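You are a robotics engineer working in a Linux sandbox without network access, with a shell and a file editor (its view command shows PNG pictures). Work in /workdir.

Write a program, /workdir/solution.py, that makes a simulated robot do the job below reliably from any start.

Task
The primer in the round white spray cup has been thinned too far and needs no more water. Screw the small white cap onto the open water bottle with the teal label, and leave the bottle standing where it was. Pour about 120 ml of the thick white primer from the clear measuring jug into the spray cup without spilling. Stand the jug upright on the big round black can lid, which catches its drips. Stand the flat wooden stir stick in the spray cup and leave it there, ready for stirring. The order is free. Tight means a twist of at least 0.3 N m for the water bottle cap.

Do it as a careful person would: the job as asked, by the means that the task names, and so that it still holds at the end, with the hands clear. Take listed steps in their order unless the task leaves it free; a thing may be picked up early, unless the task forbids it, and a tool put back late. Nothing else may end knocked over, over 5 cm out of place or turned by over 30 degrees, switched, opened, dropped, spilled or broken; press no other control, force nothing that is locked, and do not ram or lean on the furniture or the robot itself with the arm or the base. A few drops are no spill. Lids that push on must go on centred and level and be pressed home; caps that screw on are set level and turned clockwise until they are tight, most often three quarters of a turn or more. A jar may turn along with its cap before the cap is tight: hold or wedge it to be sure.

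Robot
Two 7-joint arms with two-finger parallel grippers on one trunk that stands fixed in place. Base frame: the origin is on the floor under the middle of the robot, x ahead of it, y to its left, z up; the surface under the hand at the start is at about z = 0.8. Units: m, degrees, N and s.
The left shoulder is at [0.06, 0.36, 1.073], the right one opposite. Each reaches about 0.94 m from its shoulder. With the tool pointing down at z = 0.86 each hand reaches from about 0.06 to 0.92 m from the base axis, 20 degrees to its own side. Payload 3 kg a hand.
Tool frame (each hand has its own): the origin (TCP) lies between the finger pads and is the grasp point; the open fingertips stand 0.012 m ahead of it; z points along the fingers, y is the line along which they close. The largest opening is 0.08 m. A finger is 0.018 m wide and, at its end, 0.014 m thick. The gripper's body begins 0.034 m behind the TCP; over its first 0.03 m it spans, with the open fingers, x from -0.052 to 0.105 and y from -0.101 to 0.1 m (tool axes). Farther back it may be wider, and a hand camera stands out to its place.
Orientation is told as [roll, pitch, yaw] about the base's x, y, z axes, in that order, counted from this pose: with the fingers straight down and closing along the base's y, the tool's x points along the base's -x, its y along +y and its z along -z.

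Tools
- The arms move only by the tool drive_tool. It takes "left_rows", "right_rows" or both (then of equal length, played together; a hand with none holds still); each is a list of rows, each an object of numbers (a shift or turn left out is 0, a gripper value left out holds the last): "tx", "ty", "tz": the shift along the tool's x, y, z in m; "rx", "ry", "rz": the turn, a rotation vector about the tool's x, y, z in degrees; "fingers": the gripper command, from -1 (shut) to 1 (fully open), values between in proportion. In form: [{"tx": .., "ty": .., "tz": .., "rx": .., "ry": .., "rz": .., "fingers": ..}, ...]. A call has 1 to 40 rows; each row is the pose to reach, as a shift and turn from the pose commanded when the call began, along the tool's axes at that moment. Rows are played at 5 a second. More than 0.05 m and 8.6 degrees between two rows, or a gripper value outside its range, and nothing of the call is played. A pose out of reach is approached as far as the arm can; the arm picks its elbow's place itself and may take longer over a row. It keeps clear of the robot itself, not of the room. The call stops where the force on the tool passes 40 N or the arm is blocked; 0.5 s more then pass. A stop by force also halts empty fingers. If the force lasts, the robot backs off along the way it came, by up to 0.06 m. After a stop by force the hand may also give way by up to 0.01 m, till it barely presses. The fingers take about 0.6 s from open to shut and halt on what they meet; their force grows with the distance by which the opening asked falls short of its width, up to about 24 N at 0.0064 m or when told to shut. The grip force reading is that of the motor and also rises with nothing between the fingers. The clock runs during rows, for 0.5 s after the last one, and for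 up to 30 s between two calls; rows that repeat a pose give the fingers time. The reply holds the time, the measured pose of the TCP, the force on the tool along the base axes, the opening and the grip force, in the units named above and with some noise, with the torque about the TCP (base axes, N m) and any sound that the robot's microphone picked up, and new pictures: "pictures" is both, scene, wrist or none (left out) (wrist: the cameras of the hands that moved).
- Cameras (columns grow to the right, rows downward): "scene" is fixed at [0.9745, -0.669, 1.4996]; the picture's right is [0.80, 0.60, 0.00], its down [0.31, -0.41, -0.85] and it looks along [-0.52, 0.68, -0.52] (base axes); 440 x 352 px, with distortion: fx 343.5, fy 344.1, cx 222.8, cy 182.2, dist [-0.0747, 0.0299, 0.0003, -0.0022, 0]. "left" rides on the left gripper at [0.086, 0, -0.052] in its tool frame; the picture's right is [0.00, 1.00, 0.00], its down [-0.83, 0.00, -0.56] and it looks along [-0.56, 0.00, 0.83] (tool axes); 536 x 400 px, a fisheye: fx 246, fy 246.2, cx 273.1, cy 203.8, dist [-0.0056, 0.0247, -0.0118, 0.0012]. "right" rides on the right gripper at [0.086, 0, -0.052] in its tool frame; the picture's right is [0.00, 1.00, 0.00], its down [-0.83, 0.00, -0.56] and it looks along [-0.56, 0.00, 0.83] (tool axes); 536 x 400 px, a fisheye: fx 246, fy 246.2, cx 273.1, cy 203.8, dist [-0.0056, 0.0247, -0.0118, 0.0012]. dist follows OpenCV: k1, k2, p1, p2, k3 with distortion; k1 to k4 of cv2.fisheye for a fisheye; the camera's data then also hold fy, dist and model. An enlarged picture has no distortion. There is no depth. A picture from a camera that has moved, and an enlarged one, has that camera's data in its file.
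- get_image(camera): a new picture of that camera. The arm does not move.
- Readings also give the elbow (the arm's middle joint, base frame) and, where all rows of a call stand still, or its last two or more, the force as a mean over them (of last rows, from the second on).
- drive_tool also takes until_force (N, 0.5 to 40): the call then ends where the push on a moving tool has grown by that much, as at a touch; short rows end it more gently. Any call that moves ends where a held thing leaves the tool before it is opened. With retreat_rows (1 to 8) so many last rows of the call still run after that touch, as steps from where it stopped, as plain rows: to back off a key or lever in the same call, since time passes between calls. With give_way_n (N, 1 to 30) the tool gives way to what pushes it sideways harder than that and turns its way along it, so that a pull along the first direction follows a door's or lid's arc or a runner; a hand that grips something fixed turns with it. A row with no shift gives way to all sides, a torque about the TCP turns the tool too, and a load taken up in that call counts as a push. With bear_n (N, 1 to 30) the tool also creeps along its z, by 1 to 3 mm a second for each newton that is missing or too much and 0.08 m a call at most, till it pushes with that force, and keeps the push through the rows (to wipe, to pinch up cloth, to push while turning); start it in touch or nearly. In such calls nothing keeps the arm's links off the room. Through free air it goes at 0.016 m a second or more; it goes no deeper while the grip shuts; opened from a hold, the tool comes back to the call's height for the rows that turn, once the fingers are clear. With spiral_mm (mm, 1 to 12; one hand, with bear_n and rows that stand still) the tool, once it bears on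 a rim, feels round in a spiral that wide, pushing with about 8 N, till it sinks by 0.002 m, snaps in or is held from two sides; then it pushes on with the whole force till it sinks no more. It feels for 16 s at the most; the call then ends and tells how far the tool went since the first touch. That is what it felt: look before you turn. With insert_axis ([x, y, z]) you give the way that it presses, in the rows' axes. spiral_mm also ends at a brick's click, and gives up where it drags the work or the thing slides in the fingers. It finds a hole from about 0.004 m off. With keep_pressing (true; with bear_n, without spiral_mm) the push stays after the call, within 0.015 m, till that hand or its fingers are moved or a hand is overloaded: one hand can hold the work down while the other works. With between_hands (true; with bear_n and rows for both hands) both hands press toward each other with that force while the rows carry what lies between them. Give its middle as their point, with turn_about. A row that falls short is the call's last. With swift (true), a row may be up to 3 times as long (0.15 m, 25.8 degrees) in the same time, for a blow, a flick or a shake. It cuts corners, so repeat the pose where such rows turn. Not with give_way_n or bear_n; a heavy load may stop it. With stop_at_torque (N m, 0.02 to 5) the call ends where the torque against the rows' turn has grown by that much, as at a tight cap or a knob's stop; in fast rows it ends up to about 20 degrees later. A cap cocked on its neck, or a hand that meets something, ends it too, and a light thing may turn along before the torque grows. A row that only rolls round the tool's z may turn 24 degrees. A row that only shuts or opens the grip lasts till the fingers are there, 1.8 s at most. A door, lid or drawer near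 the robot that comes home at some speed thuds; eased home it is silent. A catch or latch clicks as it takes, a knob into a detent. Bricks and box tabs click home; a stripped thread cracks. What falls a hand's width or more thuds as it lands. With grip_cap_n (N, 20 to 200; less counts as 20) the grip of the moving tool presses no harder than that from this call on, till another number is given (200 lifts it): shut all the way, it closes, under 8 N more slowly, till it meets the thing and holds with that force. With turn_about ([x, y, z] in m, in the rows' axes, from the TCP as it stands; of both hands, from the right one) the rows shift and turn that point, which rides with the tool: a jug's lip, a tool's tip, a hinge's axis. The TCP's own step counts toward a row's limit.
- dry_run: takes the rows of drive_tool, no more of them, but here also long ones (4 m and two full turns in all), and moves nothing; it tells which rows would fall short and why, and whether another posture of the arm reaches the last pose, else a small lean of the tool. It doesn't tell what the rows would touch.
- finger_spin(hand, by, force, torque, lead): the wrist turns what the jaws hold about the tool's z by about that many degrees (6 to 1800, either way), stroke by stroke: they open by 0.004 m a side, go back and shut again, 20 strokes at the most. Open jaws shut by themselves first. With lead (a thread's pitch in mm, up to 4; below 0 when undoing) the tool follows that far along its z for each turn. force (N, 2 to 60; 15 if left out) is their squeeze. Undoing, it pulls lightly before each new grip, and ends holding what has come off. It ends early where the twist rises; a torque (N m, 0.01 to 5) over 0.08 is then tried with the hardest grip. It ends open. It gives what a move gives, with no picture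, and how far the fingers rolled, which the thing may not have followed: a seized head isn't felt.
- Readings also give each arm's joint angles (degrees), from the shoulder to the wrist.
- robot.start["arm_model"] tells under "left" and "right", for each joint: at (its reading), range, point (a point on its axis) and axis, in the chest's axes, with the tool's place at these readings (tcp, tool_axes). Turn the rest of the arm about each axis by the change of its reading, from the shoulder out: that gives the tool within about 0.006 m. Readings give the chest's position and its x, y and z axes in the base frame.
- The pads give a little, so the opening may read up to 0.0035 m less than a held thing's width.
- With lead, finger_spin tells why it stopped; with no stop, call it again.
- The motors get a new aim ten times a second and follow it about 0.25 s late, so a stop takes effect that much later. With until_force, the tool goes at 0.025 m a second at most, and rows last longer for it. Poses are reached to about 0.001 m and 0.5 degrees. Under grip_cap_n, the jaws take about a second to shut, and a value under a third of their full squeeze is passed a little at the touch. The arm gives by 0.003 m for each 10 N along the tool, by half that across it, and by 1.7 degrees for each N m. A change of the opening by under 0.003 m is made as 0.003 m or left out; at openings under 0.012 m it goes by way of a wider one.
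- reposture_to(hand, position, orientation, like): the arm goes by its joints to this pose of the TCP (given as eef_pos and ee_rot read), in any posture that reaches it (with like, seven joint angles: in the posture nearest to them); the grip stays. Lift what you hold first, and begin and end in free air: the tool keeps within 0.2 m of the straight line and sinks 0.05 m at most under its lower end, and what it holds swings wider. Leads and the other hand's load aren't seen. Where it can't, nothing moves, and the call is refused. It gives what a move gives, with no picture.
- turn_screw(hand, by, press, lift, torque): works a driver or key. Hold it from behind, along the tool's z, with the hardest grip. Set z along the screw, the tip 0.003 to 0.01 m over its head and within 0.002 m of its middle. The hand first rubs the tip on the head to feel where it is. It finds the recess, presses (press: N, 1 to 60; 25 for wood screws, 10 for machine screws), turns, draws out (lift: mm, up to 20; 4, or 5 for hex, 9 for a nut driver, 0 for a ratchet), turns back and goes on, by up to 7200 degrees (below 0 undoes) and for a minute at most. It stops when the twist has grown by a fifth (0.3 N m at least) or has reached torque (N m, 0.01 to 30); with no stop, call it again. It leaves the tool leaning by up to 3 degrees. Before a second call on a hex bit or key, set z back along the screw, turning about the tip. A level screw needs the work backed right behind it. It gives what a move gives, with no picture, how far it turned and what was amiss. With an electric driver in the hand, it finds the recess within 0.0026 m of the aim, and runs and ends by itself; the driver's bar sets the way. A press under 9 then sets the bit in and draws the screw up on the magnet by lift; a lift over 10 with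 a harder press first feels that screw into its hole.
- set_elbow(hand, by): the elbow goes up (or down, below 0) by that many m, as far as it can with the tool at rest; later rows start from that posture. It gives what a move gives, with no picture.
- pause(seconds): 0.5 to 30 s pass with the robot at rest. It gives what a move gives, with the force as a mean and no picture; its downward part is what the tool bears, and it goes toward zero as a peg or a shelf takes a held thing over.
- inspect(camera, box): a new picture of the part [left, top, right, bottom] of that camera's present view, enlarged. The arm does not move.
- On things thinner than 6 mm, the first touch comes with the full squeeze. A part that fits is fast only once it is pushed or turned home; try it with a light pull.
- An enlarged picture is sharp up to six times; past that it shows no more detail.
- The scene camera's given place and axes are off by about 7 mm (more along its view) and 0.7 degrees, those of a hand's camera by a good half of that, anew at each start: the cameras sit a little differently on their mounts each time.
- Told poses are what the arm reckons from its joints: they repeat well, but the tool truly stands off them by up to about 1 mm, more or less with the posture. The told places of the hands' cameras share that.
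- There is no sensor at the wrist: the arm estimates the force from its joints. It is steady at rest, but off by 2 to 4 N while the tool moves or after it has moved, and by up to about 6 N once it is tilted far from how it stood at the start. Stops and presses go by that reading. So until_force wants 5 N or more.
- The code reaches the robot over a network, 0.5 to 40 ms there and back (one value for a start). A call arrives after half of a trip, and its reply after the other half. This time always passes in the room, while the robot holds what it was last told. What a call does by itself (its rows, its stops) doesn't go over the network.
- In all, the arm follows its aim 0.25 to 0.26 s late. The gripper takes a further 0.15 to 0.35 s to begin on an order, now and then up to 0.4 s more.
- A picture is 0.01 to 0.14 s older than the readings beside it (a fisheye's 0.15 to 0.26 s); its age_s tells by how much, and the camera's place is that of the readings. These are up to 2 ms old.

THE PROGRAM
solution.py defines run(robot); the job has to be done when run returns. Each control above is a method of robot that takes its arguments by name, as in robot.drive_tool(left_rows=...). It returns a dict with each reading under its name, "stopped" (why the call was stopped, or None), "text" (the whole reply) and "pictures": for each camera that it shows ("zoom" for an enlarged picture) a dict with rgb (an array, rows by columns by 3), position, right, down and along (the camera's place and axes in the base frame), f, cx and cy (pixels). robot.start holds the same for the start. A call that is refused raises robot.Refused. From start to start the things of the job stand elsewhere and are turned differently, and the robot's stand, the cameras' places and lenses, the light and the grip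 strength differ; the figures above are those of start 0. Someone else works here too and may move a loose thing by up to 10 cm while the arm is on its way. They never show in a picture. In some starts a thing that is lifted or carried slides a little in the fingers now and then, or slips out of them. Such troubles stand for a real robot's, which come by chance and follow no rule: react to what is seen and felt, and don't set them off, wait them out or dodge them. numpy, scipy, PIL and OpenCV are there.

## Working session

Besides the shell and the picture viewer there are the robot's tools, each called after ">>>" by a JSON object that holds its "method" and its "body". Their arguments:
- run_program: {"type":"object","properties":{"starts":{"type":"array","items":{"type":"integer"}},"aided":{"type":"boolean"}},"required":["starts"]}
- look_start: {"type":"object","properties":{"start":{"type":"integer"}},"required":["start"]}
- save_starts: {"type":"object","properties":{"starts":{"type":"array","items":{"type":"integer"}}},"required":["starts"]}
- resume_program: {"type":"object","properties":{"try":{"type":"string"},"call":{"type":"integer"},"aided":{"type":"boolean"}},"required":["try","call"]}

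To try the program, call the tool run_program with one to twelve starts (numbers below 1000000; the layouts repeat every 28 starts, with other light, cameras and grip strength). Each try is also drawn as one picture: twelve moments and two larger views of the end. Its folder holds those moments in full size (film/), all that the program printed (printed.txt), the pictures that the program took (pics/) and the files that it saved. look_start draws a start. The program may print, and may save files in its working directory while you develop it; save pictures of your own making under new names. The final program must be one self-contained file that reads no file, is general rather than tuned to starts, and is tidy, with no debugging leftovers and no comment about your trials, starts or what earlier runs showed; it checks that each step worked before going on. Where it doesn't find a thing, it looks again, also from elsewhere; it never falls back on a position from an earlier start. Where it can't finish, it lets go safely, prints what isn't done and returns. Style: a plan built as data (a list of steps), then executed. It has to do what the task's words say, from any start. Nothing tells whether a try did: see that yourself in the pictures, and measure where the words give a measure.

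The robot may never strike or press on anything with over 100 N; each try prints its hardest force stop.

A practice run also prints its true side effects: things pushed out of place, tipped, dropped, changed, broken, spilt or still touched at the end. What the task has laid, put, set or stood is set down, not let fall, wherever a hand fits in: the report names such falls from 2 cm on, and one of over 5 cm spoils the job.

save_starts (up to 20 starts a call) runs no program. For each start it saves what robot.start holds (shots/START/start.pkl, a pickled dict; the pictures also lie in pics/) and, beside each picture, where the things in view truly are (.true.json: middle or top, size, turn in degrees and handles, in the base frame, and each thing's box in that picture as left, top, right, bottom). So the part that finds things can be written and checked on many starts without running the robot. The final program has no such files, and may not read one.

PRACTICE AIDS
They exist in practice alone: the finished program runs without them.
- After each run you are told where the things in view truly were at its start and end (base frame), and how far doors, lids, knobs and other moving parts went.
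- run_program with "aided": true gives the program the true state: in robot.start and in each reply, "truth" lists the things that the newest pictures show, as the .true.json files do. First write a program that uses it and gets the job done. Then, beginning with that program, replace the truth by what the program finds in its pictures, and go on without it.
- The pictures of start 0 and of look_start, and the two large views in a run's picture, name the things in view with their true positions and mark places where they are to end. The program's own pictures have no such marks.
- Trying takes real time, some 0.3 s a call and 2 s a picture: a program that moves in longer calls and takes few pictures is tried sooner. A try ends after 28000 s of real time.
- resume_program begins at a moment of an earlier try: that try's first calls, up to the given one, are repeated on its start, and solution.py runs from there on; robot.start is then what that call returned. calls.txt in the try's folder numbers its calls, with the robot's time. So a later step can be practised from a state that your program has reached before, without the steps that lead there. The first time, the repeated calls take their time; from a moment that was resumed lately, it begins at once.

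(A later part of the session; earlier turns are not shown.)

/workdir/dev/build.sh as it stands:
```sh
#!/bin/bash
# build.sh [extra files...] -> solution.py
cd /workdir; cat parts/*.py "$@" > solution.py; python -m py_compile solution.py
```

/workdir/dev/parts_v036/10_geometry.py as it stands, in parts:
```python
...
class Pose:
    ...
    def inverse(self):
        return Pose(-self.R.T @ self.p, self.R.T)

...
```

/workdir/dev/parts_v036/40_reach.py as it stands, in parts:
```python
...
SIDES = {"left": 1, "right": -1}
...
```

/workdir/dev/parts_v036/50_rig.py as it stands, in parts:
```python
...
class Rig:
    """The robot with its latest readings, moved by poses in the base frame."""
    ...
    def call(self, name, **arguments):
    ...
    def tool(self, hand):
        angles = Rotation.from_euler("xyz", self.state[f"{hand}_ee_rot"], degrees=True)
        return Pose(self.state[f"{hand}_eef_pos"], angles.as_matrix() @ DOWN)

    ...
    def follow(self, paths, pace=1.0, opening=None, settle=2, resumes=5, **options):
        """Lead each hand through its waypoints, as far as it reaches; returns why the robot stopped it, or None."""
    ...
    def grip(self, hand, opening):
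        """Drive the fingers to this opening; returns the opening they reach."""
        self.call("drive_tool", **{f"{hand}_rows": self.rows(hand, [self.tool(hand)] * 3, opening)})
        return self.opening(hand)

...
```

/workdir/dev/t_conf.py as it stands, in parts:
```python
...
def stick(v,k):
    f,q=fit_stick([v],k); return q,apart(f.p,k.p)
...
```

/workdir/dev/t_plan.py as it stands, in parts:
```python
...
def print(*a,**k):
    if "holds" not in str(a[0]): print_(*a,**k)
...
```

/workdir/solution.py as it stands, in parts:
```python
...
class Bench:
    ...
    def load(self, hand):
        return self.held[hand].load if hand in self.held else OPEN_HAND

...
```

```bash
cd /workdir && for b in 025 026 027 028 029 034 036 037; do n=$(ls -d runs/${b}_start* 2>/dev/null | wc -l); s=$(cat runs/${b}_start*/printed.txt 2>/dev/null | grep -c "stir stick.*\(held thing left\|slipped\)"); t=$(grep -l "stir stick.*\(held thing left\|slipped\)" runs/${b}_start*/printed.txt 2>/dev/null| sed 's/.*start//;s/\/.*//' | tr '\n' ' '); echo "$b n=$n stick slips=$s in: $t"; done; grep -n -i "left the tool" runs/037_start233/calls.txt | cut -c1-260; sed -n 1,3p runs/037_start233/calls.txt | cut -c1-260; cat parts/50_rig.py
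```

```text
025 n=12 stick slips=1 in: 125 
026 n=6 stick slips=0 in: 
027 n=12 stick slips=1 in: 153 
028 n=10 stick slips=0 in: 
029 n=12 stick slips=1 in: 169 
034 n=12 stick slips=1 in: 186 
036 n=12 stick slips=1 in: 196 
037 n=12 stick slips=9 in: 219 222 223 227 233 239 
1 2.2 s drive_tool
2 4.3 s drive_tool
3 7.7 s drive_tool


# ----------------------------------------------------------------------------- the robot

class Rig:
    """The robot with its latest readings, moved by poses in the base frame."""

    def __init__(self, robot):
        self.robot, self.state = robot, robot.start
        self.mount = {hand: np.zeros(6) for hand in SIDES}
        self.lens = {hand: View(robot.start["pictures"][hand], self.tool(hand)) for hand in SIDES}
        chest = Pose(robot.start["chest position"], np.transpose(robot.start["chest axes"]))
        self.arms = {hand: Arm(hand, robot.start["arm_model"][hand], chest) for hand in SIDES}

    def call(self, name, **arguments):
        try:
            reply = getattr(self.robot, name)(**arguments)
        except self.robot.Refused as refusal:
            raise Trouble(f"{name} was refused: {refusal}") from refusal
        if "left_eef_pos" in reply:
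            self.state = reply
        return reply

    def tool(self, hand):
        angles = Rotation.from_euler("xyz", self.state[f"{hand}_ee_rot"], degrees=True)
        return Pose(self.state[f"{hand}_eef_pos"], angles.as_matrix() @ DOWN)

    def opening(self, hand):
        return self.state[f"{hand}_width"]

    def joints(self, hand):
        return np.radians(self.state[f"{hand}_joint angles"])

    def rows(self, hand, poses, opening=None):
        now, rows, last = self.tool(hand), [], np.zeros(3)
        for pose in poses:
            short = now.turn_to(pose)
            around = short - 360 * short / max(np.linalg.norm(short), 1e-9)       # the same turn, the other way round
            last = min(short, around, key=lambda rotation: np.linalg.norm(rotation - last))
            values = (*((pose.p - now.p) @ now.R), *last)
            rows.append(dict(zip(("tx", "ty", "tz", "rx", "ry", "rz"), map(float, values))))
            if opening is not None:
                rows[-1]["fingers"] = float(np.clip(opening / 0.04 - 1, -1, 1))
        return rows

    def can_follow(self, ways):
        """Whether the robot lets the hands go these ways, one hand after the other."""
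        poses = {hand: [self.tool(hand)] for hand in ways}
        for mover, waypoints in ways.items():
            for hand, way in poses.items():
                way += waypoints if hand == mover else [way[-1]] * len(waypoints)
        reply = self.call("dry_run", **{f"{hand}_rows": self.rows(hand, way[1:41]) for hand, way in poses.items()})
        return not any("fall short" in key for key in reply)

    def follow(self, paths, pace=1.0, opening=None, settle=2, resumes=5, **options):
        """Lead each hand through its waypoints, as far as it reaches; returns why the robot stopped it, or None."""
        steps = {hand: paced(self.tool(hand), waypoints, pace) for hand, waypoints in paths.items()}
        total = max(1, settle + max(map(len, steps.values())))
        for hand, poses in steps.items():
            poses += [paths[hand][-1]] * (total - len(poses))
        for first in range(0, total, 40):
            rows = {f"{hand}_rows": self.rows(hand, poses[first:first + 40], opening) for hand, poses in steps.items()}
            reply = self.call("drive_tool", **rows, **options)
            stopped = reply["stopped"]
            if stopped and resumes and "left the tool" in stopped and not any(f"{hand} hand" in stopped for hand in paths):
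                # The idle hand's light hold on the springy bottle can read as lost; that need not stop this move.
                paths = {hand: still_ahead(self.tool(hand), poses[first:]) for hand, poses in steps.items()}
                return self.follow(paths, pace, opening, settle, resumes - 1, **options)
            if stopped or any("out of reach" in key for key in reply):
                return stopped
        return None

    def move(self, hand, waypoints, **options):
        """Follow the waypoints and check that the hand got there."""
        stopped = self.follow({hand: waypoints}, **options)
        shift, angle = self.tool(hand).gap(waypoints[-1])
        if shift > 0.006 or angle > 3 or stopped:
            raise Trouble(f"the {hand} hand ended {shift:.3f} m and {angle:.0f} degrees off its goal: {stopped}")

    def grip(self, hand, opening):
        """Drive the fingers to this opening; returns the opening they reach."""
        self.call("drive_tool", **{f"{hand}_rows": self.rows(hand, [self.tool(hand)] * 3, opening)})
        return self.opening(hand)

    def view(self, hand, picture):
        return View(picture, self.tool(hand), self.opening(hand), self.mount[hand])

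    def look(self, hand):
        return self.view(hand, self.call("get_image", camera=hand)["pictures"][hand])

    def zoom(self, hand, centre, radius):
        """An enlarged picture of a ball of this radius."""
        lens = self.lens[hand]
        ball = centre + radius * np.concatenate([np.eye(3), -np.eye(3), unit(list(itertools.product((-1, 1), repeat=3)))])
        pixels = lens.project(lens.tool @ self.tool(hand).inverse() @ ball)
        size = np.array(lens.rgb.shape[1::-1])
        side = np.clip(np.ptp(pixels, axis=0).max(), 60, 300)
        corner = np.clip((pixels.min(0) + pixels.max(0) - side) / 2, 0, size - side)
        box = [int(v) for v in (*corner, *(corner + side))]
        return self.view(hand, self.call("inspect", camera=hand, box=box)["pictures"]["zoom"])
```

```bash
cd /workdir && cat parts/60_bench.py parts/90_run.py
```

```text
# ----------------------------------------------------------------------------- the bench

SURVEY = [((0.46, 0.20, 1.14), 0, -34), ((0.60, 0.22, 1.17), 0, 0),       # the left hand's place, yaw and lean
          ((0.50, 0.25, 1.15), -80, 0), ((0.55, 0.25, 1.15), -165, 0)]
SURVEY_SHIFTS = [(0, 0, 0), (-0.08, 0.1, 0.03), (0.06, -0.03, 0.05)]
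LEAST_EVIDENCE = {"cup": 0.42, "jug": 0.45, "lid": 0.35, "bottle": 0.28, "stick": 0.55, "cap": 0.4, "can": 0.12}
# For the last look before a thing is touched: how clearly it has to show, and how far off it may seem.
STILL_THERE = {"jug": (0.5, 0.006), "cap": (0.45, 0.004), "stick": (0.55, 0.006), "cup": (0.45, 0.025), "lid": (0.35, 0.025)}
FINGERTIP = 0.0128                               # the TCP's height with the fingertips just over a surface
SWING_HEIGHT = 1.2                               # from this height up, the hand may swing about as the joints take it
OPEN_HAND = hand_points(0.08)

# What a hand holds, where that stood, the tool's pose as it took it, and the points of both in the tool's frame.
Hold = namedtuple("Hold", "name stood grasp load")


def strain(hand, *tools):
    """A cost that grows as the arm nears its full stretch or reaches far across, or the wrist nears its stop."""
    cost = 0.0
    for tool in tools:
        reach, roll = spare_reach(hand, tool), abs(wrist_roll(hand, tool)[1])
        if reach < 0.004 or roll > 170:
            return math.inf
        across = max(0.0, -SIDES[hand] * tool.p[1] - 0.15)
        cost = max(cost, max(0.0, 1 - reach / 0.07) ** 2 + max(0.0, roll / 110 - 1) + 6 * across)
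    return cost


def crowding(gap, least, ample):
    """A cost for a clearance: none from `ample` on, unbearable under `least`."""
    return math.inf if gap < least else max(0.0, (ample - gap) / (ample - least))


def nearest_hand(place):
    return min(SIDES, key=lambda hand: apart(shoulder(hand), place))


class Bench:
    """What is known of the things on the bench, and how the hands get about over it."""

    def __init__(self, robot):
        self.rig = Rig(robot)
        self.things, self.held, self.doubted, self.rest_joints = {}, {}, {}, {}
        self.mistaken = {}                       # by a thing's name, the places that its next search passes over
        self.views, self.surveys = [], 0
        self.calibrated = dict.fromkeys(SIDES, False)

    def rehearse(self, hand, waypoints, beside=None):
        """The cost of a way for the arm's links and joints, and the joints at its end.

        `beside` gives the other arm's joints, if they will differ from what they are now.
        """
        arm, trail = self.rig.arms[hand], [self.rig.joints(hand)]
        for pose in paced(self.rig.tool(hand), waypoints, 2.0):
            trail.append(arm.track(trail[-1], pose))
            if trail[-1] is None:
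                return math.inf, None
        balls = np.array([arm.balls(joints) for joints in trail])
        other = self.rig.arms[OTHER[hand]].balls(self.rig.joints(OTHER[hand]) if beside is None else beside)
        between = np.linalg.norm(balls[..., None, :3] - other[:, :3], axis=-1) - balls[..., 3:] - other[:, 3]
        room = [min(clearance(self.things, links), (links[:, 2] - links[:, 3]).min() - BENCH)
                for links in balls[:, :-len(HAND_BALLS)]]
        slack = np.degrees(np.minimum(trail - arm.low, arm.high - trail).min(1))
        cost = 0.0
        for gaps, least, ample in ((room, 0.008, 0.05), (between.min((1, 2)), 0.015, 0.07), (slack, -1, 12)):
            cost += crowding(min(gaps), min(least, gaps[0] - 0.003), ample)       # a tight spot may always be left
        return cost, trail[-1]

    def choose(self, options, way_of, what, then=()):
        """The cheapest of the options (cost, hand, ...) whose way, `way_of(hand, ...)`, passes rehearsal and dry run.

        `then` is a way that has to be left open for the other hand.
        """
        queue = sorted((option[0], False, rank) for rank, option in enumerate(options) if option[0] < math.inf)[:300]
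        dry_runs = 0
        while queue and dry_runs < 40:
            cost, rehearsed, rank = heapq.heappop(queue)
            _, *option = options[rank]
            hand, way = option[0], way_of(*option)
            if rehearsed:
                dry_runs += 1
                if self.rig.can_follow({hand: way, OTHER[hand]: then} if then else {hand: way}):
                    return option
                continue
            extra, joints = self.rehearse(hand, way)
            if extra < math.inf and then:
                extra += self.rehearse(OTHER[hand], then, joints)[0]
            if extra < math.inf:
                heapq.heappush(queue, (cost + extra, True, rank))
        raise Trouble(f"no hand finds a way to {what}")

    def load(self, hand):
        return self.held[hand].load if hand in self.held else OPEN_HAND

    def way_to(self, hand, goal, load=None, start=None):
        """Waypoints that go up, across above everything on the bench, and down to the goal."""
        load = self.load(hand) if load is None else load
        floor = BENCH + 0.022 + max(height for name in ("bottle", *self.things) for _, _, height in BULK[name])
        first, last = (raised(pose, load, floor) for pose in (start or self.rig.tool(hand), goal))
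        return [first] + [raised(pose, load, floor) for pose in sweep(hand, first, last)] + [goal]

    def turning(self, hand, goal):
        """A small cost for rolling the wrist from where it is to this pose."""
        return abs(wrist_roll(hand, goal)[0] - wrist_roll(hand, self.rig.tool(hand))[0]) / 300

    def rest(self, hand):
        """Where a hand waits; a loaded one stays well over the bench, in case its load slips."""
        return rest_pose(hand) + 0.1 * X if hand in self.held else rest_pose(hand)

    def is_resting(self, hand):
        return apart(self.rig.tool(hand).p, self.rest(hand).p) < 0.01

    def rise(self, hand):
        """Lift the hand far above everything, on a slant if the arm cannot go straight up."""
        here, options = self.rig.tool(hand), []
        if here.p[2] > SWING_HEIGHT - 0.01:
            return
        for far, way in [(0, 0), *itertools.product((0.06, 0.12, 0.2), range(0, 360, 30))]:
            top = Pose(at(here.p + far * heading(way), SWING_HEIGHT), here.R)
            gaps = [clearance(self.things, pose @ self.load(hand)) for pose in [here, *paced(here, [top], 0.5)]]
            options.append((5 * far + crowding(min(gaps), min(0.004, gaps[0] - 0.002), 0.03), hand, top))
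        _, top = self.choose(options, lambda hand, top: [top], "get clear of the bench")
        self.rig.move(hand, [top], pace=0.5)

    def park(self, *hands):
        """Take these hands to their places of rest, with the arms in their usual posture."""
        rig = self.rig
        for hand in hands:
            rest = self.rest(hand)
            way = self.way_to(hand, rest)
            if not self.is_resting(hand) and self.rehearse(hand, way)[1] is not None:
                rig.follow({hand: way}, settle=0)
            like = self.rest_joints.setdefault(hand, rig.joints(hand))
            if not self.is_resting(hand) or np.degrees(np.abs(rig.joints(hand) - like).max()) > 25:
                self.rise(hand)
                with contextlib.suppress(Trouble):
                    rig.call("reposture_to", hand=hand, position=rest.p.tolist(), orientation=[0, 0, 0],
                             like=np.degrees(like).tolist())
            expect(self.is_resting(hand), f"the {hand} hand does not get to its place of rest")

    # ------------------------------------------------------------------------- looking

    def survey(self):
        """Look over the whole bench with the free hands, each time from other places, and note where things are."""
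        rig, views = self.rig, {hand: [] for hand in SIDES if hand not in self.held}
        shift = SURVEY_SHIFTS[self.surveys % len(SURVEY_SHIFTS)]
        if self.surveys:
            self.park(*views)
        self.surveys += 1
        for place, yaw, lean in SURVEY:
            goals = {hand: Pose(np.add(place, shift) * (1, SIDES[hand], 1), tool_axes(SIDES[hand] * yaw, lean))
                     for hand in views}
            rig.follow({hand: sweep(hand, rig.tool(hand), goal) for hand, goal in goals.items()},
                       opening=0.08, pictures="wrist")
            for hand in views:
                views[hand].append(rig.view(hand, rig.state["pictures"][hand]))
        rig.follow({hand: sweep(hand, rig.tool(hand), rest_pose(hand)) for hand in views}, settle=0)
        self.park(*views)
        for hand in views:
            if not self.calibrated[hand]:
                rig.mount[hand], self.calibrated[hand] = calibrate(views[hand])
        self.views = list(itertools.chain(*views.values()))
        self.note_things()

    def note_things(self):
        """Find the things in the survey's views; what one hand alone fails to see is taken to be still there."""
        known, carried = self.things, [hold.name for hold in self.held.values()]
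        self.things = {name: pose for name, pose in known.items() if name not in LEAST_EVIDENCE}
        for name in (name for name in LEAST_EVIDENCE if name not in carried):
            pose = self.search(name, known.get(name))
            if pose or (carried and name in known):
                self.things[name] = pose or known[name]

    def search(self, name, last):
        """Where the survey shows a thing, or None; a round one is first looked for at its last place."""
        if name == "stick":
            pose, strength = spot_stick(self.views)
            return pose if strength >= LEAST_EVIDENCE[name] else None
        taken = [(pose @ (offset * X), radius + 0.01) for other, pose in self.things.items()
                 if other in LEAST_EVIDENCE and {other, name} != {"jug", "lid"} for offset, radius, _ in BULK[other]]
        taken += self.mistaken.pop(name, [])
        looks = ("jug", "used jug") if name == "jug" else (name,)
        areas = [((0.5, 1.3), WORK_AREA[1])] if name == "can" else [around(last.p, 0.03), WORK_AREA] if last else [WORK_AREA]
        for area in areas:
            pose, strength = max((spot(self.views, look, area, taken) for look in looks), key=lambda found: found[1])
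            if strength >= LEAST_EVIDENCE[name]:
                return pose if not last else last if apart(last.p, pose.p) < 0.01 else Pose(pose.p, last.R)
        return None

    def need(self, *names):
        """Make sure that these things have been found."""
        for _ in SURVEY_SHIFTS:
            if any(name not in self.things for name in names):
                self.survey()
        for name in names:
            expect(name in self.things, f"the {name} is nowhere to be seen")

    def hover(self, hand, place, height, lean=-18):
        """Bring the hand's camera straight above a place."""
        options = []
        for yaw in range(0, 360, 15):
            axes = tool_axes(yaw, lean)
            pose = Pose(at(place, height) - axes @ CAMERA, axes)
            cost = crowding(clearance(self.things, pose @ OPEN_HAND), 0.01, 0.02)
            options.append((cost + strain(hand, pose) + self.turning(hand, pose), hand, pose))
        _, pose = self.choose(options, self.way_to, "look down on its work")
        self.rig.move(hand, self.way_to(hand, pose))

    def watch(self, hand, centre):
        """An enlarged picture of a place, from a resting hand that is turned toward it."""
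        rest = rest_pose(hand).p
        slant = math.degrees(math.atan2(apart(centre, rest), rest[2] - centre[2]))
        goal = Pose(rest, tool_axes(azimuth(centre - rest), slant - 20))
        self.rig.follow({hand: sweep(hand, self.rig.tool(hand), goal)}, opening=0.08)
        return self.rig.zoom(hand, centre, 0.33 * np.linalg.norm(centre - rest))

    def confirm(self, name, view):
        """Check that nobody has moved a thing, unless it was doubted before and then found at the same place."""
        known, (least, slack) = self.things[name], STILL_THERE[name]
        if name in self.doubted and apart(self.doubted[name].p, known.p) < slack:
            return
        found, strength = refit(view, name, known)
        if strength < least or apart(found.p, known.p) > slack:
            self.doubted[name] = known
            raise Trouble(f"the {name} no longer shows where it was")

    def examine_cup(self):
        self.need("cup")
        cup = self.things["cup"]
        hand = nearest_hand(cup.p)
        self.park(OTHER[hand])
        way = at(cup.p - shoulder(hand), 0)
        place = shoulder(hand) + unit(way) * min(np.linalg.norm(way) - 0.06, 0.72)
        self.rig.move(hand, self.way_to(hand, Pose(at(place, 1.1), tool_axes(azimuth(way)))))
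        found, strength = fit_cup(self.rig.zoom(hand, cup.p + 0.06 * Z, 0.1), cup)
        expect(strength > 0.45, "the cup is not where it was")
        self.things["cup"] = found

    def is_bare(self, place):
        """Whether the last survey showed plain wood around this place; glare pales it in many of the views."""
        samples = [view.sample(circle(at(place, BENCH), 0.035, 16)) for view in self.views]
        return np.mean(sum(seen * ((woodiness(rgb) > 0.15) - 0.25) for rgb, seen in samples) > 0) > 0.9

    def hemmed_in(self, place):
        """A cost for a place where tall things leave a hand little room."""
        return 30 * max(0.0, 0.17 - clearance(self.things, at(place, BENCH)[None], ["stick", "lid", "cap"]))

    # ------------------------------------------------------------------------- taking and leaving

    def take(self, hand, name, grasp, widths, body):
        """Go down to a thing, whose points `body` gives in its own frame, shut the fingers and lift it a little."""
        rig = self.rig
        rig.move(hand, [grasp + 0.004 * Z], pace=0.15, until_force=8)
        rig.follow({hand: [grasp]}, pace=0.035, until_force=8)
        width, tool = rig.grip(hand, 0.0), rig.tool(hand)
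        expect(widths[0] < width < widths[1], f"the fingers shut to {width:.4f} m, which is not the {name}")
        stood = self.things.pop(name)
        load = np.concatenate([hand_points(width + 0.02), tool.inverse() @ stood @ body])
        self.held[hand] = Hold(name, stood, tool, load)
        rig.move(hand, [tool + 0.03 * Z], pace=0.25)
        expect(self.carries(hand), f"the {name} has slipped out of the fingers")

    def carries(self, hand):
        hold = self.held.get(hand)
        return bool(hold) and self.rig.opening(hand) > 0.002 and self.rig.tool(hand).gap(hold.grasp)[0] > 0.003

    def lower(self, hand, goal, beyond=0.0):
        """Lower the hand gently to this pose and so far beyond, or until it touches down."""
        self.rig.follow({hand: [goal + -beyond * Z]}, pace=0.035, until_force=5)

    def release(self, hand):
        """Open the fingers gently and draw them back."""
        rig, width = self.rig, self.rig.opening(hand)
        for more in (0.003, 0.007, 0.011, 0.025):
            rig.grip(hand, width + more)
        self.held.pop(hand, None)
        rig.follow({hand: [rig.tool(hand) @ Pose(-0.06 * Z)]}, pace=0.3, settle=0)

    def put_down(self, hand, drawback=lambda shift: 0.0):
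        """Set what the hand carries on a free place near its old one; `drawback` adds a cost for each shift."""
        hold, here, options = self.held[hand], self.rig.tool(hand), []
        edge = min((front(name, pose) + 0.02 for name, pose in self.things.items()), default=math.inf)
        to_edge = max(0.0, front(hold.name, hold.stood) - edge)       # the bench is known to reach so far toward the robot

        def gap(poses):
            return min(clearance(self.things, pose @ hold.load) for pose in poses)

        reaches = (0.04, 0.08, 0.12, 0.16, 0.2, 0.25, 0.3, 0.36, 0.44, 0.54)
        for far, way in [(0, 0), *itertools.product(reaches, range(0, 360, 15))]:
            shift = far * heading(way)
            goal = hold.grasp + shift
            if not far or (shift[0] > -to_edge - 0.001 and self.is_bare(goal.p)):
                above = goal + 0.02 * Z
                awkward = strain(hand, goal) + crowding(gap([goal, goal + 0.05 * Z]), 0.004, 0.025)
                cost = 3 * far + drawback(shift) + min(awkward, 20)
                options.append((cost + 0.5, hand, self.way_to(hand, above), goal))
                if here.gap(hold.grasp)[0] < 0.05:
                    options.append((cost + crowding(gap(paced(here, [above], 0.5)), 0.003, 0.02), hand, [above], goal))
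        _, _, waypoints, goal = options[0]
        with contextlib.suppress(Trouble):
            _, waypoints, goal = self.choose(options, lambda hand, waypoints, goal: waypoints + [goal], "a free place")
        if not self.rig.follow({hand: waypoints}, pace=0.4):
            self.lower(hand, goal, 0.01 if hold.name == "jug" else -0.001)
            self.things[hold.name] = hold.stood + (goal.p - hold.grasp.p)
        self.release(hand)

    def clear_hands(self):
        """Let go, set down whatever is still carried, and take both hands to rest."""
        rig = self.rig
        for hand in sorted(SIDES, key=lambda hand: -rig.tool(hand).p[2]):
            if self.carries(hand):
                aside = Pose(self.rest(hand).p, self.held[hand].grasp.R)
                rig.follow({hand: self.way_to(hand, Pose(aside.p, turn(Z, -wrist_roll(hand, aside)[1]) @ aside.R))}, pace=0.6)
            if not self.carries(hand) and (hand in self.held or not self.is_resting(hand)):
                self.release(hand)
                self.park(hand)
        for hand in list(self.held):
            self.survey()
            self.put_down(hand)
            self.park(hand)


# ----------------------------------------------------------------------------- the plan

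Step = namedtuple("Step", "title look is_done actions")
ATTEMPTS = 5


def make_plan(bench):
    primer, cap, stick = Primer(bench), Cap(bench), Stick(bench)
    return [
        Step("pour about 120 ml of primer into the spray cup", primer.examine_jug, primer.is_poured,
             [primer.plan_pour, primer.take_jug, primer.tip_jug, primer.stand_jug]),
        Step("stand the jug on the can lid", primer.examine_jug, primer.is_on_lid,
             [primer.plan_carry, primer.take_jug, primer.stand_jug]),
        Step("screw the cap onto the water bottle", cap.examine_bottle, cap.is_tight,
             [cap.ready_cap, cap.plan_hold, cap.hold_bottle, cap.take_cap, cap.seat_cap, cap.tighten]),
        Step("stand the stir stick in the spray cup", stick.examine_stick, stick.is_standing,
             [stick.plan, stick.take_stick, stick.stand_stick]),
    ]


def carry_out(step, bench):
    """Look and act in turn until the step is seen to be done; after trouble, clear the hands and survey afresh."""
    for attempts_left in range(ATTEMPTS, -1, -1):
        try:
            step.look()
            if step.is_done():
                return True
            for action in step.actions if attempts_left else ():
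                action()
        except Trouble as trouble:
            print(f"{step.title}: {trouble}")
            bench.clear_hands()
            bench.survey()
    return False


def run(robot):
    bench = Bench(robot)
    plan, done = make_plan(bench), []
    try:
        for step in plan:
            if carry_out(step, bench):
                done.append(step)
        bench.clear_hands()
    except Trouble as trouble:
        print(f"giving up: {trouble}")
    for step in plan:
        print(f"{'done' if step in done else 'NOT DONE'}: {step.title}")
```

```bash
cd /workdir && grep -h "stir stick.*\(held thing left\|slipped\)" runs/0{25,27,29,34,36}_start*/printed.txt | cut -c38-150; ls runs/037_start233/pics | grep png | tail -60 | tr '\n' ' '; echo; sed -n '118,232p' runs/037_start233/calls.txt | awk '{printf "%s:%s:%s ", $1,$2,substr($4,1,5)}'; echo; cat dev/hooks.py; cat dev/show.sh
```

```text
: the right hand ended 0.599 m and 99 degrees off its goal: stopped in row 4 (right hand): the held thing left th
: the right hand ended 0.180 m and 30 degrees off its goal: stopped in row 23 (right hand): the held thing left t
: the right hand ended 0.357 m and 91 degrees off its goal: stopped in row 4 (right hand): the held thing left th
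: the right hand ended 0.467 m and 173 degrees off its goal: stopped in row 4 (right hand): the held thing left t
: the left hand ended 0.001 m and 0 degrees off its goal: stopped in row 5 (left hand): the held thing left the t
037_zoom.png 041_zoom.png 045_zoom.png 048_zoom.png 051_zoom.png 053_zoom.png 064_zoom.png 077_zoom.png 080_zoom.png 086_zoom.png 089_zoom.png 095_zoom.png 107_zoom.png 112_zoom.png 115_zoom.png 120_zoom.png 137_zoom.png 140_zoom.png 144_zoom.png 147_zoom.png 151_left.png 164_left.png 164_right.png 165_left.png 165_right.png 166_left.png 166_right.png 167_left.png 167_right.png 172_zoom.png 176_zoom.png 179_zoom.png 182_left.png 197_left.png 197_right.png 198_left.png 198_right.png 199_left.png 199_right.png 200_left.png 200_right.png 205_zoom.png 208_zoom.png 213_zoom.png 216_left.png 229_left.png 229_right.png 230_left.png 230_right.png 231_left.png 231_right.png 232_left.png 232_right.png 238_zoom.png 241_zoom.png 245_zoom.png 248_left.png 255_zoom.png 256_left.png 269_zoom.png 
118:261.9:drive 119:262.0:inspe 120:266.5:drive 121:270.2:drive 122:270.2:inspe 123:270.9:dry_r 124:276.0:drive 125:276.0:get_i 126:278.1:drive 127:279.6:drive 128:281.1:drive 129:282.3:drive 130:290.4:drive 131:291.9:drive 132:293.3:drive 133:294.4:drive 134:295.9:drive 135:297.4:drive 136:298.6:drive 137:301.1:drive 138:303.2:drive 139:306.6:drive 140:309.9:drive 141:316.1:drive 142:319.3:dry_r 143:323.5:drive 144:323.5:inspe 145:328.0:drive 146:332.1:drive 147:332.1:inspe 148:336.1:drive 149:339.0:drive 150:339.0:inspe 151:339.8:dry_r 152:344.9:drive 153:344.9:get_i 154:346.9:drive 155:348.5:drive 156:350.2:drive 157:351.7:drive 158:355.0:drive 159:356.7:drive 160:358.2:drive 161:359.4:drive 162:360.9:drive 163:362.4:drive 164:367.3:drive 165:369.7:repos 166:373.8:drive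 167:375.9:drive 168:379.3:drive 169:382.7:drive 170:388.8:drive 171:392.1:dry_r 172:396.2:drive 173:396.2:inspe 174:400.1:drive 175:404.2:drive 176:404.3:inspe 177:408.2:drive 178:409.7:repos 179:412.6:drive 180:412.6:inspe 181:413.4:dry_r 182:418.3:drive 183:418.3:get_i 184:420.4:drive 185:421.9:drive 186:423.6:drive 187:425.1:drive 188:426.5:drive 189:428.0:drive 190:429.5:drive 191:430.6:drive 192:432.0:drive 193:433.5:drive 194:437.4:drive 195:440.1:drive 196:442.3:drive 197:445.6:drive 198:449.0:drive 199:455.4:drive 200:457.2:repos 201:460.8:dry_r 202:464.9:drive 203:465.0:inspe 204:468.7:drive 205:472.9:drive 206:472.9:inspe 207:476.7:drive 208:479.6:drive 209:479.6:inspe 210:480.4:dry_r 211:485.3:drive 212:485.4:get_i 213:487.4:drive 214:488.9:drive 215:490.4:drive 216:492.0:drive 217:498.9:drive 218:502.2:drive 219:502.2:inspe 220:502.3:get_i 221:508.3:drive 222:510.8:drive 223:513.4:drive 224:515.0:drive 225:516.5:drive 226:517.9:drive 227:519.4:drive 228:520.9:drive 229:529.0:drive 230:531.0:repos 231:534.0:drive 232:534.0:inspe 


# ---- dev hooks: log calls, truth and pictures
import pickle as _pk, sys as _sys, time as _time
np.set_printoptions(precision=4, suppress=True, linewidth=200)
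_NM={'cup':'spray cup','jug':'measuring jug','cap':'water bottle cap','lid':'primer can lid','bottle':'water bottle','can':'primer can','stick':'stir stick'}
_T={}; _LOG=[]; _VIEWS=[]; _TXT=[]; _OBJ={}
def _tpose(n):
    t=_T.get(_NM.get(n))
    if t is None: return None
    c=at(t['centre'],0.8)
    if n=='jug': return Pose(c-0.0145*heading(t['yaw']),turn(Z,t['yaw']+180))
    if n=='stick': return Pose(c+0.1525*heading(t['yaw']),turn(Z,t['yaw']+180))
    return Pose(c)
def _stack():
    f=_sys._getframe(2); out=[]
    while f is not None:
        if isinstance(f.f_locals.get('self'),(Bench,Primer,Cap,Stick)) and len(f.f_code.co_name)>1 and not f.f_code.co_name.startswith(('_','<')): out.append(f.f_code.co_name)
        f=f.f_back
    return '/'.join(out[::-1])
def say(*a): _TXT.append(' '.join(str(x) for x in a))
_print=print
def print(*a): _print(*a); say('PRINT',*a)
_call=Rig.call
def _logged(self,name,**a):
    t0=_time.time(); r=_call(self,name,**a); dt=_time.time()-t0; where=_stack(); s=self.state; n=len(_LOG)+1
    held={x.name:h for h,x in _OBJ['bench'].held.items()} if hasattr(_OBJ.get('bench'),'held') else {}; notes=[]
    for t in r.get('truth') or []:
        k=[k for k,v in _NM.items() if v==t['name']]; old=_T.get(t['name'])
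        if k and old and k[0] not in held and (np.linalg.norm(np.subtract(old['centre'],t['centre']))>0.004 or abs(wrap(old['yaw']-t['yaw']))>8):
            notes.append('  MOVED %s %s y%s -> %s y%s t%s'%(k[0],old['centre'],old['yaw'],t['centre'],t['yaw'],t['tilt']))
        if k and k[0] in held and k[0]!='bottle' and name=='drive_tool':
            notes.append('  inhand %s %s t%s'%(k[0],np.round(1000*(self.tool(held[k[0]]).inverse()@np.array(t['centre']))).astype(int),t['tilt']))
        _T[t['name']]=dict(t)
    _LOG.append(dict(name=name,where=where,args={k:(v if 'rows' not in k else len(v)) for k,v in a.items()},truth={k:dict(v) for k,v in _T.items()},fresh=[t['name'] for t in r.get('truth') or []],
        read={k:v for k,v in r.items() if k not in('pictures','truth')}))
    hs=[h for h in SIDES if h+'_rows' in a or a.get('hand')==h]
    if name=='dry_run':
        if any('fall short' in k for k in r): say(n,where,'DRY FAIL',r['text'][:160].replace('\n',' '))
    elif hs:
        h=hs[0]; say(n,'%.0fs'%s['clock'],where,h[0],np.array(s[h+'_eef_pos']),'w',s[h+'_width'],'F',s[h+'_ft_force'],'q',np.round(s[h+'_joint angles']).astype(int),('STOP '+r['stopped'][:110]) if r['stopped'] else '',('HEARD %s'%r['heard']) if r.get('heard') else '')
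        if name=='finger_spin': say('   ',{k:v for k,v in r.items() if not k.startswith(('left_','right_','chest','text','truth','pictures'))},r['left_grasp_force'])
    for x in notes: say(x)
    return r
Rig.call=_logged
_view=Rig.view
def _kept(self,hand,picture):
    v=_view(self,hand,picture)
    _VIEWS.append(dict(n=len(_LOG),where=_stack(),hand=hand,pic={k:(cv2.imencode('.png',x)[1] if k=='rgb' else x) for k,x in picture.items()},tool=(v.tool.p,v.tool.R),width=v.opening,truth={k:dict(t) for k,t in _T.items()},
        things={k:(p.p,p.R) for k,p in _OBJ['bench'].things.items()},held={h:(x.name,x.grasp.p,x.grasp.R) for h,x in _OBJ['bench'].held.items()}))
    return v
Rig.view=_kept
def _report(cls,name):
    f=getattr(cls,name)
    def g(self,*a,**k):
        r=f(self,*a,**k); o=[]
        for n,p in _OBJ['bench'].things.items():
            t=_tpose(n)
            if name=='survey' or (n in name and name!='examine_bottle') or (n,name)==('bottle','examine_neck'):
                o.append(('%s %+.1f,%+.1f'%(n,*(1000*(p.p-t.p)[:2]))+(' %+.1fdeg'%wrap(yaw_of(p)-yaw_of(t)) if n in('jug','stick') else '')) if t else '%s %s'%(n,p.p[:2].round(3)))
        say('  =',name,*o,('full %.0f left %.0f poured %.0f'%(self.full,self.left,self.full-self.left) if 'jug' in name else '')); return r
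    setattr(cls,name,g)
for _c in (Bench,Primer,Cap,Stick):
    for _n in [n for n in vars(_c) if n.startswith(('examine','survey'))]: _report(_c,_n)
_init=Bench.__init__
def _keep(self,robot):
    _OBJ['bench']=self; _init(self,robot)
    for t in robot.start.get('truth') or []: _T[t['name']]=dict(t)
Bench.__init__=_keep
_run=run
def run(robot):
    t0=_time.time()
    try: _run(robot)
    except Exception:
        import traceback; print(traceback.format_exc()[-900:])
    finally:
        open('log.txt','w').write('\n'.join(_TXT)+'\n')
        _pk.dump(dict(log=_LOG,views=_VIEWS,mount=_OBJ['bench'].rig.mount),open('log.pkl','wb'))
        _print('calls',len(_LOG),'clock',_OBJ['bench'].rig.state['clock'],'real %.0f'%(_time.time()-t0))

def _wrapfit(name,fmt):
    f=globals()[name]
    def g(*a,**k):
        r=f(*a,**k)
        if _sys._getframe(1).f_locals.get('self') is not None: say('  ~',name,_sys._getframe(1).f_code.co_name,fmt(a,r))
        return r
    globals()[name]=g
_wrapfit('refit',lambda a,r:'%s %.2f %.1f'%(a[1],r[1],1000*apart(r[0].p,a[2].p)))
_wrapfit('fit_neck',lambda a,r:'%.2f'%r[1])
_wrapfit('fit_held_cap',lambda a,r:'%s %.2f proud %.1f'%(np.round(r[0]*1000,1),r[1],1000*(a[0][0].tool.p[2]-r[0][2]-SEATED)))
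_wrapfit('fit_held_stick',lambda a,r:'%s %s %.2f'%(np.round(1000*(r[0].inverse()@PINCH-a[1].inverse()@PINCH),1),np.round(a[1].turn_to(r[0]),1),r[1]))
_wrapfit('spot_stood_stick',lambda a,r:'%.2f'%r)
_wrapfit('fit_cup',lambda a,r:'%.2f'%r[1])
_wrapfit('fit_stick',lambda a,r:'%.2f'%r[1])
_wrapfit('fit_round',lambda a,r:'%s %.2f'%(a[1],r[1]))
_wrapfit('fit_primer',lambda a,r:'%.2f'%r[2])
_wrapfit('fit_spout',lambda a,r:'%.2f'%r[1])
_search=Bench.search
def _s(self,name,last):
    r=_search(self,name,last); _OBJ.setdefault("ev",[]).append("%s %s"%(name,"ok" if r else "NONE"))
    if name=='can': say('  ~ evidence',*_OBJ.pop('ev'))
    return r
Bench.search=_s
_choose=Bench.choose
def _c(self,options,way_of,what,then=()):
    o=_choose(self,options,way_of,what,then)
    if "the cap" in what: say("  ~ plan cap",o[0],"lean",o[2])
    if 'stand the stick' in what: say('  ~ plan',o[0],'along %.3f yaw %.0f way %.0f side %d'%(o[1].p[0],azimuth(-o[1].R[:,0]),o[2],o[3]))
    return o
Bench.choose=_c
#!/bin/bash
grep -v "inhand\|^    {" /workdir/runs/$1/log.txt | sed 's/ F \[[^]]*\]//' | grep -v "survey [lr] \|/release\|/park " | cut -c1-165
```

```bash
cd /workdir && cp solution.py dev/solution_clean_037.py && ls -t dev | head -20 && ls runs | tail -42 | tr '\n' ' ' && python - <<'E'
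import pickle,glob,numpy as np
# opening and grip force right after the stick's pinch, and the tool height, in the logged batches
for d in sorted(glob.glob('runs/03[46]_start*'))+sorted(glob.glob('runs/029_start*')):
    try: L=pickle.load(open(d+'/log.pkl','rb'))['log']
    except Exception as e: continue
    o=[]
    idx=[i for i,c in enumerate(L) if c['where'].endswith('take_stick/take')]
    for k in range(0,len(idx)-3,4):
        c=L[idx[k+2]]; h='left' if 'left_rows' in c['args'] else 'right'
        r=c['read']; r0=L[idx[k+1]]['read']; r2=L[idx[k+3]]['read']
        nxt=L[idx[k+3]+1]['read']
        o.append('%s z%.4f Fz %+.1f->%+.1f w %.4f/%.4f/%.4f g %.1f %s'%(h[0],r[h+'_eef_pos'][2],r0[h+'_ft_force'][2],r[h+'_ft_force'][2],r[h+'_width'],r2[h+'_width'],nxt.get(h+'_width',0),r[h+'_grasp_force'],'SLIP' if r2['stopped'] or nxt.get('stopped') else ''))
    print(d[5:],' | '.join(o))
E
```

```text
solution_clean_037.py
parts_v036
v.png
x_lean.py
t_plan.py
t_first.py
parts_v030
x1.py
x_where.py
t_lean.py
parts_v029
t_crest.py
t_crest2.py
t_marks5.py
t_marks4.py
t_rim0.py
t_marks3.py
marks.py
t_marks2.py
x_marks.py
029_start182 030_start170 031_start170 032_start170 033_start170 034_start183 034_start184 034_start185 034_start186 034_start187 034_start188 034_start189 034_start190 034_start191 034_start192 034_start193 034_start194 035_start190 036_start196 036_start198 036_start200 036_start201 036_start202 036_start203 036_start206 036_start207 036_start208 036_start214 036_start215 036_start218 037_start219 037_start220 037_start221 037_start222 037_start223 037_start225 037_start227 037_start232 037_start233 037_start237 037_start238 037_start239 034_start183 l z0.8132 Fz -0.3->-0.5 w 0.0270/0.0270/0.0270 g 36.9 
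034_start184 r z0.8129 Fz +1.3->+1.2 w 0.0267/0.0267/0.0267 g 36.4 
034_start185 r z0.8131 Fz +0.4->+0.4 w 0.0270/0.0270/0.0270 g 22.3 
034_start186 r z0.8133 Fz +0.3->+0.3 w 0.0269/0.0269/0.0000 g 26.0 SLIP | r z0.8128 Fz +0.7->+0.7 w 0.0269/0.0269/0.0269 g 25.7 
034_start187 
034_start188 r z0.8122 Fz +1.2->+0.3 w 0.0268/0.0268/0.0268 g 33.5 
034_start189 r z0.8125 Fz +1.9->+2.0 w 0.0266/0.0266/0.0266 g 42.5 
034_start190 l z0.8131 Fz +2.0->+1.6 w 0.0269/0.0269/0.0269 g 31.8 
034_start191 l z0.8128 Fz -0.2->-0.2 w 0.0268/0.0268/0.0268 g 42.3 
034_start192 l z0.8129 Fz +0.2->+0.1 w 0.0267/0.0267/0.0267 g 39.3 
034_start193 r z0.8128 Fz -1.6->+0.3 w 0.0270/0.0270/0.0270 g 23.2 
034_start194 r z0.8125 Fz +1.8->+0.8 w 0.0270/0.0266/0.0266 g 41.0 
036_start196 l z0.8123 Fz +1.9->+1.6 w 0.0269/0.0000/0.0020 g 24.8 SLIP | l z0.8134 Fz +1.8->+2.6 w 0.0269/0.0269/0.0269 g 24.5 
036_start198 r z0.8130 Fz -0.2->+0.0 w 0.0265/0.0265/0.0265 g 42.8 
036_start200 l z0.8125 Fz -0.9->-1.7 w 0.0269/0.0269/0.0269 g 28.8 
036_start201 l z0.8127 Fz +1.1->+1.1 w 0.0269/0.0269/0.0000 g 29.0  | r z0.8132 Fz +2.8->+2.8 w 0.0269/0.0269/0.0269 g 28.8 
036_start202 r z0.8128 Fz -0.1->-0.1 w 0.0269/0.0269/0.0269 g 26.3 
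036_start203 l z0.8126 Fz +0.0->+0.0 w 0.0268/0.0268/0.0268 g 37.1 
036_start206 l z0.8138 Fz -1.1->-1.4 w 0.0269/0.0269/0.0269 g 29.0 
036_start207 r z0.8128 Fz +0.4->+1.8 w 0.0269/0.0269/0.0269 g 34.9 
036_start208 l z0.8132 Fz +1.5->+1.6 w 0.0268/0.0268/0.0268 g 27.7 
036_start214 r z0.8128 Fz +0.9->+0.9 w 0.0266/0.0266/0.0266 g 43.9 
036_start215 l z0.8127 Fz +0.3->+0.4 w 0.0268/0.0268/0.0268 g 38.9 
036_start218 l z0.8127 Fz -1.7->+0.5 w 0.0267/0.0267/0.0267 g 43.0 
029_start165 r z0.8125 Fz +3.3->+1.3 w 0.0268/0.0268/0.0268 g 36.4 
029_start166 r z0.8125 Fz -0.6->-0.6 w 0.0269/0.0269/0.0269 g 31.0 
029_start167 l z0.8128 Fz -1.0->-0.2 w 0.0269/0.0269/0.0269 g 28.2 
029_start168 l z0.8127 Fz -0.4->+0.2 w 0.0268/0.0268/0.0268 g 26.0 
029_start169 r z0.8127 Fz +0.3->+1.3 w 0.0269/0.0269/0.0000 g 23.9 SLIP | r z0.8125 Fz +1.4->+0.9 w 0.0269/0.0269/0.0269 g 23.7 
029_start170 r z0.8131 Fz +0.7->+1.4 w 0.0268/0.0268/0.0268 g 37.5 
029_start171 l z0.8134 Fz +0.9->+0.1 w 0.0266/0.0266/0.0266 g 42.9 
029_start172 l z0.8127 Fz +1.2->+1.1 w 0.0269/0.0269/0.0269 g 27.2 
029_start173 l z0.8133 Fz +2.2->+2.1 w 0.0268/0.0268/0.0268 g 28.0 
029_start174 r z0.8125 Fz +1.1->+1.3 w 0.0270/0.0270/0.0270 g 22.2 
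029_start175 l z0.8131 Fz -0.3->-0.9 w 0.0270/0.0270/0.0270 g 25.9 
029_start182 r z0.8133 Fz -0.1->-0.1 w 0.0269/0.0269/0.0269 g 28.3 
```

```bash
cd /workdir && cat > dev/x_pinch.py <<'E'

def run(robot):
    np.set_printoptions(precision=1, suppress=True, linewidth=200)
    rig = Rig.__new__(Rig); rig.robot, rig.state = robot, robot.start
    hand = min(SIDES, key=lambda h: rig.tool(h).p[2])
    def tell(tag):
        r = rig.call("get_image", camera=hand)
        t = [t for t in r.get("truth") or [] if t["name"] == "stir stick"]
        s = rig.state
        print(tag, "t%.1f" % s["clock"], "z%.4f" % rig.tool(hand).p[2], "w", s[hand + "_width"], "g", s[hand + "_grasp_force"], "F", s[hand + "_ft_force"],
              (1000 * (rig.tool(hand).inverse() @ np.array(t[0]["centre"])), t[0]["centre"], t[0]["yaw"], t[0]["tilt"], t[0].get("size")) if t else None)
    tell("begin"); print(hand, rig.state[hand + "_ee_rot"])
    g = rig.tool(hand)
    rig.grip(hand, 0.0); tell("shut")
    print(rig.follow({hand: [g + 0.01 * Z]}, pace=0.25, settle=0)); tell("up1")
    print(rig.follow({hand: [g + 0.03 * Z]}, pace=0.25, settle=0)); tell("up3")
    for k in range(5):
        rig.call("pause", seconds=0.5); tell("hold")
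E
dev/build.sh dev/x_pinch.py
```

```text
(no output)
```

>>> {"method": "resume_program", "body": {"try": "037_start233", "call": 127, "aided": true}}

```text
start 233: the program ran to its end; ended at 288 s after 17 calls; force stops 0; side effects: stir stick is still touched; picture: runs/038_start233/film.png
truly, at the start (base frame, m): water bottle middle [0.387, -0.363, 0.899], turned -91.0 degrees; measuring jug middle [0.41, 0.065, 0.872], turned -90.0 degrees; spray cup middle [0.729, 0.004, 0.86], turned -80.0 degrees; primer can lid middle [0.38, 0.28, 0.804], turned -90.0 degrees; stir stick middle [0.254, -0.071, 0.802], turned -86.0 degrees
truly, at the end (base frame, m): water bottle middle [0.386, -0.362, 0.899], turned -91.0 degrees; measuring jug middle [0.377, 0.267, 0.881], turned -84.0 degrees; spray cup middle [0.729, 0.004, 0.86], turned -80.0 degrees; primer can lid middle [0.38, 0.28, 0.804], turned -90.0 degrees; stir stick middle [0.253, -0.071, 0.83], turned -86.0 degrees; water bottle cap middle [0.386, -0.362, 0.997], turned -15.0 degrees
begin t279.6 z0.8136 w 0.0438 g 0.1 F [-0.7, 1.3, 2.3] (array([-53.4,  -0.3,  11.5]), [0.254, -0.071, 0.802], -86.0, 0, [0.305, 0.028, 0.004])
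left [-0.2, 0.1, -85.6]
shut t281.2 z0.8136 w 0.0268 g 39.0 F [-1.1, 1.4, 2.0] (array([-53.4,  -0.1,  11.5]), [0.254, -0.071, 0.802], -86.0, 0, [0.305, 0.028, 0.004])
None
up1 t281.9 z0.8228 w 0.0279 g 0.0 F [-0.9, 1.5, 0.3] (array([-53. ,  -0.4,  13.7]), [0.254, -0.071, 0.809], -86.0, 3, [0.305, 0.028, 0.004])
None
up3 t282.9 z0.8437 w 0.0266 g 38.8 F [-1.9, 0.2, 0.4] (array([-53.1,  -0.7,  14.6]), [0.253, -0.071, 0.829], -86.0, 2, [0.305, 0.028, 0.004])
hold t283.9 z0.8439 w 0.0266 g 39.0 F [-1.8, 0.3, 0.6] (array([-53. ,  -0.5,  13.8]), [0.253, -0.071, 0.83], -86.0, 2, [0.305, 0.028, 0.004])
hold t285.0 z0.8439 w 0.0266 g 39.2 F [-1.9, 0.3, 0.6] (array([-53. ,  -0.5,  13.8]), [0.253, -0.071, 0.83], -86.0, 2, [0.305, 0.028, 0.004])
hold t286.1 z0.8439 w 0.0266 g 39.1 F [-1.9, 0.3, 0.6] (array([-53. ,  -0.5,  13.8]), [0.253, -0.071, 0.83], -86.0, 2, [0.305, 0.028, 0.004])
hold t287.1 z0.8439 w 0.0266 g 38.9 F [-1.8, 0.3, 0.6] (array([-53. ,  -0.5,  13.8]), [0.253, -0.071, 0.83], -86.0, 2, [0.305, 0.028, 0.004])
hold t288.2 z0.8440 w 0.0266 g 38.7 F [-1.8, 0.3, 0.5] (array([-53. ,  -0.5,  13.9]), [0.253, -0.071, 0.83], -86.0, 2, [0.305, 0.028, 0.004])
```

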